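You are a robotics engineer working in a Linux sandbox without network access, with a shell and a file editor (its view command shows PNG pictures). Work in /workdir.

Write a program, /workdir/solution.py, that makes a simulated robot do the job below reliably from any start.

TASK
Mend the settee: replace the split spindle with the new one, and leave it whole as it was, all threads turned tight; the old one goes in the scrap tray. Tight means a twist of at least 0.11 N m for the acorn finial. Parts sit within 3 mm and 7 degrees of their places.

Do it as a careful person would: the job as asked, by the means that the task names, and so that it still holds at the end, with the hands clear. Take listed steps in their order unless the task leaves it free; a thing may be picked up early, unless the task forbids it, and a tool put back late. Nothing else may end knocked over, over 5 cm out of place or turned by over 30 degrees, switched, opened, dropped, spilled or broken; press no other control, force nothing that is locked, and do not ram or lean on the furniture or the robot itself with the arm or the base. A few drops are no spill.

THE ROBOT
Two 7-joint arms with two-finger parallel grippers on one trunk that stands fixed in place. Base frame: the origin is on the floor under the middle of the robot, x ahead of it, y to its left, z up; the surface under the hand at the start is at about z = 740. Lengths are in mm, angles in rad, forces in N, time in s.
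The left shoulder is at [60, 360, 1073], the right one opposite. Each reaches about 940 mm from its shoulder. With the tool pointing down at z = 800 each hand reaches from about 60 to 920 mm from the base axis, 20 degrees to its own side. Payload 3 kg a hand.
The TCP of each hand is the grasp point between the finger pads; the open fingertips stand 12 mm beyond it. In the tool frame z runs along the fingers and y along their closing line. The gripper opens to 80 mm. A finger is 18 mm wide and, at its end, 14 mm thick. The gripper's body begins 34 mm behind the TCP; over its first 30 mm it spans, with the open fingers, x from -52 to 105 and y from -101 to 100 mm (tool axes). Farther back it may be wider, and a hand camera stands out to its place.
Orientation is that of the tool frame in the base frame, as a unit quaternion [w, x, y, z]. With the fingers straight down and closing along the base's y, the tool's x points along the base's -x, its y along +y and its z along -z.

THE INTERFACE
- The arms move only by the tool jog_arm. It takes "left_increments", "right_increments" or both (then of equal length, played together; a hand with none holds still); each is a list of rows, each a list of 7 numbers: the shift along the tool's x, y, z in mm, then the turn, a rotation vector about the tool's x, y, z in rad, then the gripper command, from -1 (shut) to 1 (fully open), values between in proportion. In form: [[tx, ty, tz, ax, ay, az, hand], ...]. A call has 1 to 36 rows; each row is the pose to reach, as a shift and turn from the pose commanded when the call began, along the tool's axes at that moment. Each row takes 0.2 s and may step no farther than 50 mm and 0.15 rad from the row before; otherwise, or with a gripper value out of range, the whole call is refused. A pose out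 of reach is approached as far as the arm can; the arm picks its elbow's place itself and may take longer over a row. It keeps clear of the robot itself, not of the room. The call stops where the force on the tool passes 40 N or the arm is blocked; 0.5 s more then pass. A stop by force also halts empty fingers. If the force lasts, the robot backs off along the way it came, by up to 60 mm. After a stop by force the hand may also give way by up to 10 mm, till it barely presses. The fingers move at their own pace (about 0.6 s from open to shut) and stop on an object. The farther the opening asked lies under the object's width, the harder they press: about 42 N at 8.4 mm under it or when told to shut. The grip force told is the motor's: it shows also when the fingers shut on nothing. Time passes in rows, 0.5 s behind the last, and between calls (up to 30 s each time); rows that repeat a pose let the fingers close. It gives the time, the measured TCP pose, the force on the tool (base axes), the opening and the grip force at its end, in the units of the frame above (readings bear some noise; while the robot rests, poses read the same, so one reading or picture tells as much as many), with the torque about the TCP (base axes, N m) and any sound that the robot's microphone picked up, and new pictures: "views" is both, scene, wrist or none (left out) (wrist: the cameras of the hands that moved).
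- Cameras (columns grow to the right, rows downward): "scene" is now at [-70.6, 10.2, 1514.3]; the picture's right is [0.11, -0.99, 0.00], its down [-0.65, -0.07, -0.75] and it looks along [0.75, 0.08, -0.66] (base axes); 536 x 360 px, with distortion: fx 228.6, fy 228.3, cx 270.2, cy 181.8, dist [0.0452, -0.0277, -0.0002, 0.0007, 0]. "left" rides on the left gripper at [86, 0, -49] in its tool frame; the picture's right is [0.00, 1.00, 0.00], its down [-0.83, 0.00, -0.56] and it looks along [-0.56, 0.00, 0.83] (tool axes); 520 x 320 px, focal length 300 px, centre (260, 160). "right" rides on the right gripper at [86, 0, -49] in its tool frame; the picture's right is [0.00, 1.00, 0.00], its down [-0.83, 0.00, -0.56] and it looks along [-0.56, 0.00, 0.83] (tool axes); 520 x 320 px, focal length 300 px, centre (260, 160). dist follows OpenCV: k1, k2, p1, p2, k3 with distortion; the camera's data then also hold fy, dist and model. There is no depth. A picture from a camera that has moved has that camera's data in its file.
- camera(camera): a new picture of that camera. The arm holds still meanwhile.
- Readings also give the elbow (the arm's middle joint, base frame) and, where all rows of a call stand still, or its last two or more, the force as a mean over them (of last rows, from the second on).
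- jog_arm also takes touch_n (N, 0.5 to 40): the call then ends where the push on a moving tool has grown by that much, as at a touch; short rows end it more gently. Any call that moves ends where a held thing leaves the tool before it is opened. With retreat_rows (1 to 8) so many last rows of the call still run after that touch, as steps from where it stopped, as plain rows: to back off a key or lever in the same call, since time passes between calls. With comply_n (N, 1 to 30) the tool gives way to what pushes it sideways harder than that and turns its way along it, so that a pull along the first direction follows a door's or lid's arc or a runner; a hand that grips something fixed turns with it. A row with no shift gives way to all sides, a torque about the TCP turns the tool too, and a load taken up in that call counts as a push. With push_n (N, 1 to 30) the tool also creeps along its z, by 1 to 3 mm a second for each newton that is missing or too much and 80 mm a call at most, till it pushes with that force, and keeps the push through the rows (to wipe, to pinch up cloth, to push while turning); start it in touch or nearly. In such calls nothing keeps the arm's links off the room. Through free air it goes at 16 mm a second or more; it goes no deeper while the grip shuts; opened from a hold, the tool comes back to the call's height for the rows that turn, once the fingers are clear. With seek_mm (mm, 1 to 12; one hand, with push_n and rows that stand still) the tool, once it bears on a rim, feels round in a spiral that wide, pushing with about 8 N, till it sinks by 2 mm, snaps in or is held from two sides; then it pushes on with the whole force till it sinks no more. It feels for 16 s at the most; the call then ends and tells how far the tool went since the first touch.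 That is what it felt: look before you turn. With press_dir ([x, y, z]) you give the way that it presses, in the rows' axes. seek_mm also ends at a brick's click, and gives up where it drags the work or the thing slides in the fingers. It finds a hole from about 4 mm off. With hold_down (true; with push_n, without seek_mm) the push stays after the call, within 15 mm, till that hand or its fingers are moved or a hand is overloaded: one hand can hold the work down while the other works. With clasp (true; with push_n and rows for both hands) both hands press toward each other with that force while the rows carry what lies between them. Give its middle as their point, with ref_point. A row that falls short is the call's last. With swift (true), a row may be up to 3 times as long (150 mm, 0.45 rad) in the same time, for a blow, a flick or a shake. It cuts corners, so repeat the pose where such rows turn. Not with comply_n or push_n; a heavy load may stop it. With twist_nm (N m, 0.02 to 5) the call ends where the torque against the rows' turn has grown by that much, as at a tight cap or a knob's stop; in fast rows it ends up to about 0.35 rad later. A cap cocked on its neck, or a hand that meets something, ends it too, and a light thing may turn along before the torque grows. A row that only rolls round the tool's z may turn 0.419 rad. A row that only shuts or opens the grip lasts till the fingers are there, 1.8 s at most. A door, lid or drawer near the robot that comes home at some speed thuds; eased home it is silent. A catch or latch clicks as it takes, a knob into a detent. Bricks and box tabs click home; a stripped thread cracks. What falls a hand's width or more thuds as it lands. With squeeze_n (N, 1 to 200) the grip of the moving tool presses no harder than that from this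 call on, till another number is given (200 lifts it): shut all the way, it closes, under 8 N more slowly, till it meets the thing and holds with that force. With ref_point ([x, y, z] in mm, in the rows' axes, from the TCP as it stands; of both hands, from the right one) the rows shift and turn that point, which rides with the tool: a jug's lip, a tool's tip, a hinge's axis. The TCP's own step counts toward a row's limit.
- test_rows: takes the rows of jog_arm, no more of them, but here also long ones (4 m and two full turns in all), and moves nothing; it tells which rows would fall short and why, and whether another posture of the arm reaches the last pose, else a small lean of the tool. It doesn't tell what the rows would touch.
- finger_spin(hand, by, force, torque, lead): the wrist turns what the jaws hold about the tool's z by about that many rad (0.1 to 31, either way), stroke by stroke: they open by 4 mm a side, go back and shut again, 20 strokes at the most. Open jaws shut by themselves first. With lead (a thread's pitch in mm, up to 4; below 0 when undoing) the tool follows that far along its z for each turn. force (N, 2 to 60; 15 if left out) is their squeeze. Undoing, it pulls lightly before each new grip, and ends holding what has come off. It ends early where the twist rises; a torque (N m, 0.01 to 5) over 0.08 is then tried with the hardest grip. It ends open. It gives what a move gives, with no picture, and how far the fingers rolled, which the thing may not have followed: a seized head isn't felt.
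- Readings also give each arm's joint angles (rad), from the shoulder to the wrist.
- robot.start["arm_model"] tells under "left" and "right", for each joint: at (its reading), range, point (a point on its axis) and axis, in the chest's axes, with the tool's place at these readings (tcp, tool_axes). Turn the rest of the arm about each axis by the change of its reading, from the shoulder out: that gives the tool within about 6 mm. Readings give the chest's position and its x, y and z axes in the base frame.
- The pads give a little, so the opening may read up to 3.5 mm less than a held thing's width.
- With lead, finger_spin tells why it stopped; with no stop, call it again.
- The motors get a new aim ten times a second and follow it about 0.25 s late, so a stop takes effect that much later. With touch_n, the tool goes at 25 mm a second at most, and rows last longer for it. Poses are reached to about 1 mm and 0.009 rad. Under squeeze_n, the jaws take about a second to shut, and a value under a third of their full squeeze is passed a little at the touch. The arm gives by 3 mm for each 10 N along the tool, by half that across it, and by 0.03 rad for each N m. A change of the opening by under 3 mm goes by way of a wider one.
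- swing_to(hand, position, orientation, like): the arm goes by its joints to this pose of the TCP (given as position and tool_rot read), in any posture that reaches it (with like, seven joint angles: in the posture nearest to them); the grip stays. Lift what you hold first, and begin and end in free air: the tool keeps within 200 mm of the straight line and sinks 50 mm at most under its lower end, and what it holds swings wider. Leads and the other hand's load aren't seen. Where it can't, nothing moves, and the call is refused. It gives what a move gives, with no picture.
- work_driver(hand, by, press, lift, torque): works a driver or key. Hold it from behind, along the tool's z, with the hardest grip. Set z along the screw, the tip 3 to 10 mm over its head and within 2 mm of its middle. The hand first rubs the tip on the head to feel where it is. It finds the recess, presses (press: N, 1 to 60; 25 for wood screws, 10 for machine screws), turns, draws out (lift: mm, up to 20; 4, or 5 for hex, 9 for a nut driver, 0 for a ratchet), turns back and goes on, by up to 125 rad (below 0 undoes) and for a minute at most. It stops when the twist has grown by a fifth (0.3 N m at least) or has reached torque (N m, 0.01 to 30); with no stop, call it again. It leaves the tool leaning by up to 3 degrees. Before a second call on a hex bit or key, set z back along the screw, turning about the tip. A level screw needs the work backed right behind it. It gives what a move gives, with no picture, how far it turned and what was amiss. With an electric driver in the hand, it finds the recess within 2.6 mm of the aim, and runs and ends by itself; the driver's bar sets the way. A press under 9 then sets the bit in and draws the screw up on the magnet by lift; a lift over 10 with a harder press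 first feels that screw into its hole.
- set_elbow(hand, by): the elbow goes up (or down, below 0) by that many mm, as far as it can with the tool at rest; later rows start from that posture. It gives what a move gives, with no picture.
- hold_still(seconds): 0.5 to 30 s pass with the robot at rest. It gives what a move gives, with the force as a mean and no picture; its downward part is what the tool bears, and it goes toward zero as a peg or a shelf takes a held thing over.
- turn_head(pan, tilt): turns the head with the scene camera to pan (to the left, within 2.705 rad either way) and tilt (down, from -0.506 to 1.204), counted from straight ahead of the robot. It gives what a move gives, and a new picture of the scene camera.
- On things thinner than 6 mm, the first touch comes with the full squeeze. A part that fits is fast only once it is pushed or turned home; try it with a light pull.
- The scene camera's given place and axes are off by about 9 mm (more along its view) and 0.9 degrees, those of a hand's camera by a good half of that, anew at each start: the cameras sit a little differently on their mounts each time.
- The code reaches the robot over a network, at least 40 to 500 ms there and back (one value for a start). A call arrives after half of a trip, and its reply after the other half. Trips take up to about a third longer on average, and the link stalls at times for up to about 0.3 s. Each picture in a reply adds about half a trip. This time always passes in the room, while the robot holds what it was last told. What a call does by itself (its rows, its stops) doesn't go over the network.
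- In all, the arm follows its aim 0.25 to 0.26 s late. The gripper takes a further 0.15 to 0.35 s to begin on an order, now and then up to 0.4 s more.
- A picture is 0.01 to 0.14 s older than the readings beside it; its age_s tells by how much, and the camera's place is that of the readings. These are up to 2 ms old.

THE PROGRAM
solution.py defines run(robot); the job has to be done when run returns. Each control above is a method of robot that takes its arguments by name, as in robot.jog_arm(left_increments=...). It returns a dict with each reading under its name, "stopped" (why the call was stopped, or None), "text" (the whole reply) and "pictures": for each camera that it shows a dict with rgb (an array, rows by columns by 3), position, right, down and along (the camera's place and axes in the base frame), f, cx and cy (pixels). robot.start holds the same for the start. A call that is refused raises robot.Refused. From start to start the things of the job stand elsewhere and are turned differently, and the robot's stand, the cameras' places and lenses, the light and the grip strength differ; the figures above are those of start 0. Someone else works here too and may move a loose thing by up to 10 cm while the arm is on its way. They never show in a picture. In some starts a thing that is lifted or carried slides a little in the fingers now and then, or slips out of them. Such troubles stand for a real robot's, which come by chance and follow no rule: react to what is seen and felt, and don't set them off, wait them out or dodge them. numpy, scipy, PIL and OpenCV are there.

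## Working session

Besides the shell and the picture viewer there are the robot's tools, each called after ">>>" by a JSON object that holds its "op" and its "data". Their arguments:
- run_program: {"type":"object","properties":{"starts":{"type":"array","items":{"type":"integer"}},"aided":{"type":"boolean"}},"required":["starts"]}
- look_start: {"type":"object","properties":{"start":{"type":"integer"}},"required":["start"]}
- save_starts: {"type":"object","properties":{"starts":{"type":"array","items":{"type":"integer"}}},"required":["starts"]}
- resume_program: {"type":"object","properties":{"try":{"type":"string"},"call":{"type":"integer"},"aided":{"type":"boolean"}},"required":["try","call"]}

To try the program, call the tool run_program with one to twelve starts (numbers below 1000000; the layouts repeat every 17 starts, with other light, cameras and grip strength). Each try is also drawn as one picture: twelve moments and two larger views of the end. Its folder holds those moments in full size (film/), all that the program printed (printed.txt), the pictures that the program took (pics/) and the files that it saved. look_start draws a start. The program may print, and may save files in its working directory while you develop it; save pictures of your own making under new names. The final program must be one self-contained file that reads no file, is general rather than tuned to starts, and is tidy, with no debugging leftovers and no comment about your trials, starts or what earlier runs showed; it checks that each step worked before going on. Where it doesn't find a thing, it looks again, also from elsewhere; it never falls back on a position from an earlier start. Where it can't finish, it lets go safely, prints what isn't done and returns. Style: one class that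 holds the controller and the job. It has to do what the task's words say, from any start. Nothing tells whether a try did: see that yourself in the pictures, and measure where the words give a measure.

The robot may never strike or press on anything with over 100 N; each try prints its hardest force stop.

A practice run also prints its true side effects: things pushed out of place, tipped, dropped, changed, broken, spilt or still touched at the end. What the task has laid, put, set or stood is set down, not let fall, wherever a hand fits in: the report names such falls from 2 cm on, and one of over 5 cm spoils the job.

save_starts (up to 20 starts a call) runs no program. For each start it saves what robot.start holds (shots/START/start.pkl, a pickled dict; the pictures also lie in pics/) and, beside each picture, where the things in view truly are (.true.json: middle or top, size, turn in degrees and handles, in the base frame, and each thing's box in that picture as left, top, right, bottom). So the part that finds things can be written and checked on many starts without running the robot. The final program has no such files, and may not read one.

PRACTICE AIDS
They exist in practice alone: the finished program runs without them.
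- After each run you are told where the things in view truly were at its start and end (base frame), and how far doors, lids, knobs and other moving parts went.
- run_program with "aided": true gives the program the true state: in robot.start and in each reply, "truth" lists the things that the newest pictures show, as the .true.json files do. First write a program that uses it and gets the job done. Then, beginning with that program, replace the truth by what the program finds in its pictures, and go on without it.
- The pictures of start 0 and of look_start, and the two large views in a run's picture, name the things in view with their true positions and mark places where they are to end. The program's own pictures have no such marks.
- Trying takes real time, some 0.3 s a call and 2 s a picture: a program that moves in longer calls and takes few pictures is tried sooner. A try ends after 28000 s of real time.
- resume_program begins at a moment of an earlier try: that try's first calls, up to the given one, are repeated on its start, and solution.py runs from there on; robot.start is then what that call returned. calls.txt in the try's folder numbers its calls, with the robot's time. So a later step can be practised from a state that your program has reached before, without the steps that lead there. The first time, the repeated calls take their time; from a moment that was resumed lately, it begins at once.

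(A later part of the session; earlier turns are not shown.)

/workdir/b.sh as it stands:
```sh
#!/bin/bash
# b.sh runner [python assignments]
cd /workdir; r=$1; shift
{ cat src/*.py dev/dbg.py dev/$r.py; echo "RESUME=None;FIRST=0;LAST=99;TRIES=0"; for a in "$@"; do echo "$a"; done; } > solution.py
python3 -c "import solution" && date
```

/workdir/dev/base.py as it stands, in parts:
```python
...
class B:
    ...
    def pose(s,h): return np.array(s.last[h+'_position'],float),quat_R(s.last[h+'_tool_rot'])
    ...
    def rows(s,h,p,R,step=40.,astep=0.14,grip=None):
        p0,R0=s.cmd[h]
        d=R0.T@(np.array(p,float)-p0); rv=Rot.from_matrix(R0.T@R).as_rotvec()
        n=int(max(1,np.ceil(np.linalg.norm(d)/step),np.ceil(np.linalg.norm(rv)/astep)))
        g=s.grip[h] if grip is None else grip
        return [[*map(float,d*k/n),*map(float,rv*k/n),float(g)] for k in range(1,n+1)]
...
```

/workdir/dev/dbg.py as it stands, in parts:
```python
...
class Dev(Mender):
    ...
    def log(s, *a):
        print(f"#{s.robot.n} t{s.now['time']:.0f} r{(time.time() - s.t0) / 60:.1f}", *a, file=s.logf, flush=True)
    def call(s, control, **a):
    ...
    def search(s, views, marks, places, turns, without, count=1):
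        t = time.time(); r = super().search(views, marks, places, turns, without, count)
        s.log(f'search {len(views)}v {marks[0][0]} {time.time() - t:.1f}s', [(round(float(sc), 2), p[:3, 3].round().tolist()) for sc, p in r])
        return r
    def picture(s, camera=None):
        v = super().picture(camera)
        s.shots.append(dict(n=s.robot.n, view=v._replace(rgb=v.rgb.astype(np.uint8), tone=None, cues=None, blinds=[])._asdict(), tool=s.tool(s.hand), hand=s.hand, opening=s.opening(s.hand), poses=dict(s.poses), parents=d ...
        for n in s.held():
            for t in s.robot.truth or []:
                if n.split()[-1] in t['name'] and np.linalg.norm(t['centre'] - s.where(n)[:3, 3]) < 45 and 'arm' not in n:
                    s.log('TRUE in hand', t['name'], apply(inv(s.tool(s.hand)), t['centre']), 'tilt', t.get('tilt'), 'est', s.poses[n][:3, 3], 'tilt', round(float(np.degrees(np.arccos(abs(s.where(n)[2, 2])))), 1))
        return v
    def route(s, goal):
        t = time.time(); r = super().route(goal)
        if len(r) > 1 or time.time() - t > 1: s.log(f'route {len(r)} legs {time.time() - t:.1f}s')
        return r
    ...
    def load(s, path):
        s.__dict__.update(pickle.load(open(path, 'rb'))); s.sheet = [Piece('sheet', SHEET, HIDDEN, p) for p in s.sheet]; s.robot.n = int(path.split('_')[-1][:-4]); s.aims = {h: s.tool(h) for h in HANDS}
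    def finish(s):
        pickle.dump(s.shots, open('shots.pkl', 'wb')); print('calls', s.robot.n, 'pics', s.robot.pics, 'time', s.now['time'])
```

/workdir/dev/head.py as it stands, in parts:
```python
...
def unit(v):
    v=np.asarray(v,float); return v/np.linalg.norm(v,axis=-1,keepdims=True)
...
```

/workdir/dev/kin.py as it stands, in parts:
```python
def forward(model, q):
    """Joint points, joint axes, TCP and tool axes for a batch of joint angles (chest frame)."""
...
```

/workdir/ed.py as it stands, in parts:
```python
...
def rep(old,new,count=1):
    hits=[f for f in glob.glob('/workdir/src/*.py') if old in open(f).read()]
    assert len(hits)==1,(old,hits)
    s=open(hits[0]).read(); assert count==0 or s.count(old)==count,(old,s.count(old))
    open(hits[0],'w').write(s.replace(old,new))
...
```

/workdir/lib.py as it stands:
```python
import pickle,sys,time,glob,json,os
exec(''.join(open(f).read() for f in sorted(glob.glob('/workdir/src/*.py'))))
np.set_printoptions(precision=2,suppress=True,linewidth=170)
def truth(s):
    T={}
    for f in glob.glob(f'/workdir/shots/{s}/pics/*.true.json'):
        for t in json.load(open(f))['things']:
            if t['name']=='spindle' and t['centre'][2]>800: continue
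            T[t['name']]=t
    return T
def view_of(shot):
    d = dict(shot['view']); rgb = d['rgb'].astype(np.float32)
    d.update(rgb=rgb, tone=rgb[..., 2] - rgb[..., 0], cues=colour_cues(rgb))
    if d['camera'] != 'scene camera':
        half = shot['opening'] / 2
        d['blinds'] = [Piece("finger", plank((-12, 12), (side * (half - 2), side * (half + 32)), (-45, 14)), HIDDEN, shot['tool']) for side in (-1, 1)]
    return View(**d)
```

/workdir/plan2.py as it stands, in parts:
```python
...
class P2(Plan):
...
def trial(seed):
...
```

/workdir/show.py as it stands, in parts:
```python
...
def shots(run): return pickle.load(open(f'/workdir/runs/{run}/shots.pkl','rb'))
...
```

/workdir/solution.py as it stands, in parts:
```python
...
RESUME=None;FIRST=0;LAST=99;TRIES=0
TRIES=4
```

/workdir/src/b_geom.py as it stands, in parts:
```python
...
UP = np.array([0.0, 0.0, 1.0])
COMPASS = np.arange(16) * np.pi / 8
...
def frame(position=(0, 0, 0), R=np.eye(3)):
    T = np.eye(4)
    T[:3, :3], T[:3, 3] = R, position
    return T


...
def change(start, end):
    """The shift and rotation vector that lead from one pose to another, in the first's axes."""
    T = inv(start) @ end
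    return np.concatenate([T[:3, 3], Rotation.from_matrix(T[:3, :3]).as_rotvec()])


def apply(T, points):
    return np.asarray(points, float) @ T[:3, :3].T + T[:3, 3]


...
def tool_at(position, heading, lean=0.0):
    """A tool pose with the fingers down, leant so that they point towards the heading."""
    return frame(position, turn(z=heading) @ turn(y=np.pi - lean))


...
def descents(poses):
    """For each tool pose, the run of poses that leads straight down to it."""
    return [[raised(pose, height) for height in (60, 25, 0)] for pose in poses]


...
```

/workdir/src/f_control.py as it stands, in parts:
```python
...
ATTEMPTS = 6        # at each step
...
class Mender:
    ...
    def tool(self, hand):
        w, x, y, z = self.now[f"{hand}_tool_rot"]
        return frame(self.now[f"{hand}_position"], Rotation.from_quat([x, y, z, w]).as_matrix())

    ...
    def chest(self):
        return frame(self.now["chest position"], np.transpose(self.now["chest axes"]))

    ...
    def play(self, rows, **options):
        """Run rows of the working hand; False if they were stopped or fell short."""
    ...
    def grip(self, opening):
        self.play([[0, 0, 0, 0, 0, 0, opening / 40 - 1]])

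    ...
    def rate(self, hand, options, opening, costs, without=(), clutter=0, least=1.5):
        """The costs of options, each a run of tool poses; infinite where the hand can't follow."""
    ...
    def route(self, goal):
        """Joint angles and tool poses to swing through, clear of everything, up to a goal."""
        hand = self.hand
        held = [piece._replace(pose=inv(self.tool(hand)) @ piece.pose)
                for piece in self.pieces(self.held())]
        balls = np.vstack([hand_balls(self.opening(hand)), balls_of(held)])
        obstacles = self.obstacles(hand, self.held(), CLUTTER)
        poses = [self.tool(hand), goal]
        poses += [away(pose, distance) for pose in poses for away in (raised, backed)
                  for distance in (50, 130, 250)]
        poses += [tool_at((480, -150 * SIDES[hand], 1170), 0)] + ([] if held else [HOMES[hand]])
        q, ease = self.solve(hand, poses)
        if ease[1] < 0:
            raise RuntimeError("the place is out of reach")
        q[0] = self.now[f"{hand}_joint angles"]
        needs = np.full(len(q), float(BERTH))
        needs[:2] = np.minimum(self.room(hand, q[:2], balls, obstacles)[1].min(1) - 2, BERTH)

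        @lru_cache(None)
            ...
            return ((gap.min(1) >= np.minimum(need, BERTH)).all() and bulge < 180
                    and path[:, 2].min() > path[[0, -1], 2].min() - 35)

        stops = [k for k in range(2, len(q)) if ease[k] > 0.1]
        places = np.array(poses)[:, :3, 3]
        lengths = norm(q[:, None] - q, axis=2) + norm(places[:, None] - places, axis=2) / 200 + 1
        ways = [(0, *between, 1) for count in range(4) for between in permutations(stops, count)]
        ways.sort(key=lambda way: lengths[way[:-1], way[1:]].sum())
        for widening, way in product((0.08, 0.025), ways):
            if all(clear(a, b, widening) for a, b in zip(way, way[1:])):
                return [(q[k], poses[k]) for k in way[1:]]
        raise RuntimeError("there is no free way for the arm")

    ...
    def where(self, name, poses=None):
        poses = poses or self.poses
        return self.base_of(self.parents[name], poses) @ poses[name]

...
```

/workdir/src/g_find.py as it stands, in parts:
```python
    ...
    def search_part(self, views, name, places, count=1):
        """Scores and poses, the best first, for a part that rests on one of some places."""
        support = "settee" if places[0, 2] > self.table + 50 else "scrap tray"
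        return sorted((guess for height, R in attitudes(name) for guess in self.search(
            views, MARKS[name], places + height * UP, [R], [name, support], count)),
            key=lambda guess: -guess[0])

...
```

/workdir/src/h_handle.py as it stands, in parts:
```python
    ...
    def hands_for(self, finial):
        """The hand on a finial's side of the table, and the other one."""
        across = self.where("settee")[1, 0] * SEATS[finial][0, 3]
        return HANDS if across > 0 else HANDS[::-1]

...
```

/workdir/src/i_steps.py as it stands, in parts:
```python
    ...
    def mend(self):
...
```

```bash
cd /workdir && python3 - <<'EOF'
from ed import *
rep("for widening, way in product((0.08, 0.025), ways):","for widening, way in product((0.08, 0.025, 0), ways):")
EOF
cat > t13.py <<'EOF'
from plan2 import *
orig=P2.set_down
def sd(s,name,spots):
    orig(s,name,spots)
    runs = descents([tool_at(place + 20 * UP, a) for place in spots for a in COMPASS[::2]])
    eff = s.rate(s.hands_for(s.finial)[0], runs, 42, 0.0, [name]).reshape(-1, 8).min(1)
    print(s.trace[-2:], 'settee', s.where('settee')[:2,3].round(), 'now at', s.where(name)[:2,3].round(), 'spots', len(spots), 'good', np.flatnonzero(eff<4), spots[eff<4][:5,:2].round().tolist())
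P2.set_down=sd
trial(int(sys.argv[1]))
EOF
for k in 18 54; do python3 t13.py $k | sed 's/  */ /g' | cut -c1-250; done; echo 39 96 6 51 | xargs -P 2 -n 2 python3 plan2.py | cut -c1-250
```

```text
['take28l', '16'] settee [518. 44.] now at [695. 110.] spots 90 good [42 48 53 55 56 57 58 59 60 65 71 72 74 77 78 79 83 84 85 87] [[365.0, 21.0], [395.0, -9.0], [725.0, -339.0], [395.0, 21.0], [425.0, -39.0]]
['take28l', '0'] settee [518. 44.] now at [695. 111.] spots 90 good [42 43 46 47 48 52 53 59 62 63 65 69 70 71 74 75 76 77 81 84 88] [[725.0, -339.0], [725.0, -159.0], [365.0, 21.0], [695.0, -339.0], [725.0, -309.0]]
['take28l', '0'] settee [518. 44.] now at [695. 111.] spots 90 good [42 43 46 47 48 52 54 59 62 63 64 69 70 71 74 75 76 79 81 84 88] [[725.0, -339.0], [725.0, -159.0], [365.0, 21.0], [695.0, -339.0], [725.0, -309.0]]
['take28l', '0'] settee [518. 44.] now at [695. 111.] spots 90 good [42 43 46 47 48 52 54 59 62 63 64 69 70 71 74 75 76 79 81 84 88] [[725.0, -339.0], [725.0, -159.0], [365.0, 21.0], [695.0, -339.0], [725.0, -309.0]]
['take28l', '0'] settee [518. 44.] now at [695. 111.] spots 90 good [42 43 46 47 48 52 54 59 62 63 64 69 70 71 74 75 76 79 81 84 88] [[725.0, -339.0], [725.0, -159.0], [365.0, 21.0], [695.0, -339.0], [725.0, -309.0]]
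18 right finial local [-24. 14. 0.] base [645. 112.] tray 197 ['90', 'shift[-128. -40.]', '90', 'take28l', '16', 'take28l', '0', 'take28l', '0', 'take28l', '0', 'take28l', '0'] FAIL there is no good grasp on the right finial['fetch'] 17s
['take28l', '89'] settee [360. 40.] now at [ 435. -237.] spots 42 good [] []
['take28r', '16'] settee [360. 40.] now at [ 457. -237.] spots 42 good [] []
['take28r', '0'] settee [360. 40.] now at [ 489. -237.] spots 42 good [] []
['take28r', '0'] settee [360. 40.] now at [ 489. -237.] spots 42 good [] []
['take28r', '0'] settee [360. 40.] now at [ 489. -237.] spots 42 good [] []
54 right finial local [78. 77. 0.] base [480. -62.] tray 112 ['135', 'shift[-52. 16.]', '135', 'take28l', '89', 'take28r', '16', 'take28r', '0', 'take28r', '0', 'take28r', '0'] FAIL there is no good grasp on the right finial['fetch'] 16s
39 right finial local [132. -40.   0.] base [ 570. -123.] tray 23 ['0', 'shift[ 0. 72.]', '0', 'take28r'] FAIL there is no free way for the arm['fetch', 'move_aside', 'set_down', 'examine', 'nearer_hand', 'use', 'go', 'route'] 5s
6 right finial local [132.   1.   0.] base [ 614. -210.] tray 39 ['135', 'shift[-0. 80.]', '135', 'take35r'] FAIL there is no free way for the arm['fetch', 'move_aside', 'set_down', 'go', 'route'] 9s
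96 right finial local [ 258. -150.    0.] base [ 384. -217.] tray 155 ['135', 'take28l', '89', 'take28r', '16', 'take28r'] ok 14s
51 right finial local [ 32. -51.   0.] base [620.  25.] tray 112 ['0', 'shift[ -0. 160.]', '0', 'take28l', '0', 'take28l', '0', 'take28l', '0', 'take28l', '0', 'take28l', '0'] FAIL there is no good grasp on the right finial['fetch'] 41s
```

```bash
cd /workdir && python3 - <<'EOF'
from ed import *
rep('''        poses = [self.tool(hand), goal]
        poses += [away(pose, distance) for pose in poses for away in (raised, backed)
                  for distance in (50, 130, 250)]
''','''        poses, middle = [self.tool(hand), goal], self.poses.get("settee", np.eye(4))[:3, 3]
        poses += [frame(distance * way) @ pose for pose in poses for distance in (50, 130, 250)
                  for way in (UP, -pose[:3, 2], unit(unit((pose[:3, 3] - middle) * (1, 1, 0)) + UP))]
''')
EOF
echo 39 96 6 51 | xargs -P 2 -n 2 python3 plan2.py | cut -c1-250; time (seq 0 16 | xargs -P 2 -n 1 python3 plan.py | cut -c1-60)
```

```text
39 right finial local [132. -40.   0.] base [ 570. -123.] tray 23 ['0', 'shift[ 0. 72.]', '0', 'take28r', '0', 'take28r'] ok 6s
6 right finial local [132.   1.   0.] base [ 614. -210.] tray 39 ['135', 'shift[-0. 80.]', '135', 'take35r', '109', 'take28r', '16', 'take28r'] ok 16s
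96 right finial local [ 258. -150.    0.] base [ 384. -217.] tray 155 ['135', 'take28l', '89', 'take28r', '16', 'take28r'] ok 13s
51 right finial local [ 32. -51.   0.] base [620.  25.] tray 112 ['0', 'shift[ -0. 160.]', '0', 'take28l', '0', 'take28l', '0', 'take28l', '0', 'take28l', '0', 'take28l', '0'] FAIL there is no good grasp on the right finial['fetch'] 25s
1 ok 196 44 llrrrrrlrlll 10s [('l', 165, 0.45, 63), ('r', -1
0 ok 212 50 llrrrlrrrlll 14s [('l', 180, 0.45, 64), ('r', -1
2 ok 192 44 llrrrrrrrlll 13s [('l', -165, 0.3, 54), ('r', 14
3 ok 196 44 llrlrlllrlll 9s [('l', -165, 0.45, 63), ('r', -1
4 ok 193 44 llrrrlrrrlll 10s [('l', -165, 0.45, 63), ('r', -
5 ok 196 44 llrrrlrrrlll 10s [('l', 179, 0.45, 64), ('r', 0,
7 ok 195 44 llrrrlllrlll 11s [('l', -165, 0.45, 63), ('r', 0
6 ok 206 47 lllrrlrrrlll 12s [('l', -180, 0.45, 64), ('r', 0
8 ok 193 44 llrrrlrrrlll 11s [('l', 180, 0.45, 64), ('r', 0,
9 ok 194 44 llrrrlrrrlll 15s [('l', 180, 0.45, 64), ('r', 0,
10 ok 212 50 llrrrrrrrlrr 11s [('l', 180, 0.45, 64), ('r', 0
11 ok 199 44 llllrlllrlll 12s [('l', -165, 0.45, 63), ('r', 
12 ok 215 50 llrrrlllrlll 13s [('l', -165, 0.45, 63), ('r', 
13 ok 197 44 lllrrlrrrlll 12s [('l', -180, 0.45, 64), ('r', 
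14 ok 196 44 llllrllrrlll 12s [('l', -165, 0.45, 63), ('r', 
15 ok 187 44 llrrrrrrrlll 12s [('l', -179, 0.45, 64), ('r', 
16 ok 190 44 llrrrlrrrlll 11s [('l', -180, 0.45, 64), ('r', 
real	1m47.443s
user	3m26.233s
sys	0m1.563s
```

```bash
cd /workdir && cat > dev/r_drop.py <<'EOF'
class Drop(Dev):
    done = set()
    def attempt(s, text, step):
        s.text = text; return super().attempt(text, step)
    def examine(s, name, guess):
        ok = super().examine(name, guess); T = s.where(name)
        true = [(t['name'], t['centre'], t.get('tilt')) for t in s.robot.truth or [] if name.split()[-1] in t['name'] and t['centre'][2] < 845 and np.linalg.norm(t['centre'] - T[:3, 3]) < 200]
        s.log('EXAMINED', name, ok, T[:3, 3], 'tilt', round(float(np.degrees(np.arccos(np.clip(T[2, 2], -1, 1))))), 'local', apply(inv(s.where('settee')), T[:3, 3]), true)
        return ok
    def go(s, goal):
        held = s.held()
        if held and s.text not in s.done and any(k in s.text for k in DROPS) and not s.failures:
            s.done.add(s.text); rng = np.random.default_rng(int(abs(s.robot.start['left_position'][0]) * 1000 + s.robot.start['pictures']['scene']['position'][0] * 100 + 1e5) + len(s.done) + SALT)
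            legs = s.route(goal); qs = [np.array(s.now[s.hand + '_joint angles'])] + [q for q, _ in legs]
            k = rng.integers(len(legs)); f = rng.uniform(0.05, 0.8)
            way = np.linspace(qs[k], qs[k + 1], 200); tools = s.chest() @ forward(s.arms[s.hand], way)[2]
            for q, pose in legs[:k] + [(way[int(f * 200)], tools[int(f * 200)])]:
                x, y, z, w = Rotation.from_matrix(pose[:3, :3]).as_quat().tolist()
                s.call("swing_to", hand=s.hand, position=pose[:3, 3].tolist(), orientation=[w, x, y, z], like=q.tolist())
            s.aims[s.hand] = s.tool(s.hand); rows = []; last = s.aims[s.hand]
            for T in tools[int(f * 200):]:
                c = change(last, T)
                if (norm(c[:3]) > 25 or norm(c[3:]) > 0.1) and len(rows) < 4: rows.append([*change(s.aims[s.hand], T), 0.1]); last = T
            s.log('INJECT drop', held, 'from', s.tool(s.hand)[:3, 3], 'local', apply(inv(s.where('settee')), s.tool(s.hand)[:3, 3]), len(rows))
            s.play(rows + [rows[-1] if rows else [0] * 6 + [0.1]] * 2); s.grip(0)
            raise RuntimeError('injected drop')
        super().go(goal)
SALT = 0
def run(robot):
    m = Drop(robot)
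    global ATTEMPTS
    if TRIES: ATTEMPTS = TRIES
    try:
        if RESUME: m.load(RESUME)
        steps = m.steps()[FIRST:LAST]; m.steps = lambda: steps
        if LAST < 12:
            for st in steps:
                if not m.attempt(*st): break
        else: m.mend()
    except Exception: print(traceback.format_exc()[-900:]); m.log(traceback.format_exc()[-300:])
    m.finish()
EOF
python3 - <<'EOF'
s=open('/workdir/dev/dbg.py').read()
s=s.replace("""        s.log(f'search {len(views)}v {marks[0][0]}""","""        if len(turns) > 1: s.log(f'search {len(views)}v {marks[0][0]}""")
s=s.replace("    def picture(s, camera=None):","""    def search_part(s, views, name, places, count=1):
        t = time.time(); r = super().search_part(views, name, places, count); out = []
        for sc, p in r:
            if all(norm(p[:3, 3] - o[1]) > 30 for o in out): out.append((round(float(sc), 2), p[:3, 3].round()))
        s.log(f'search_part {len(views)}v {name} {time.time() - t:.1f}s', out[:4]); return r
    def picture(s, camera=None):""")
s=s.replace("        return v\n    def route","        s.shots = s.shots[-60:]\n        return v\n    def route")
open('/workdir/dev/dbg.py','w').write(s)
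EOF
sed -i 's/s.shots = s.shots\[-60:\]/pass/' dev/dbg.py; ./b.sh r_drop TRIES=4 "DROPS=('finial off','scrap','new spindle','finial on')"; df -h /workdir | tail -1; du -sh runs
```

```text
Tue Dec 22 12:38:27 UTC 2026
/dev/vda        252G  2.4G   79G   3% /
940M	runs
```

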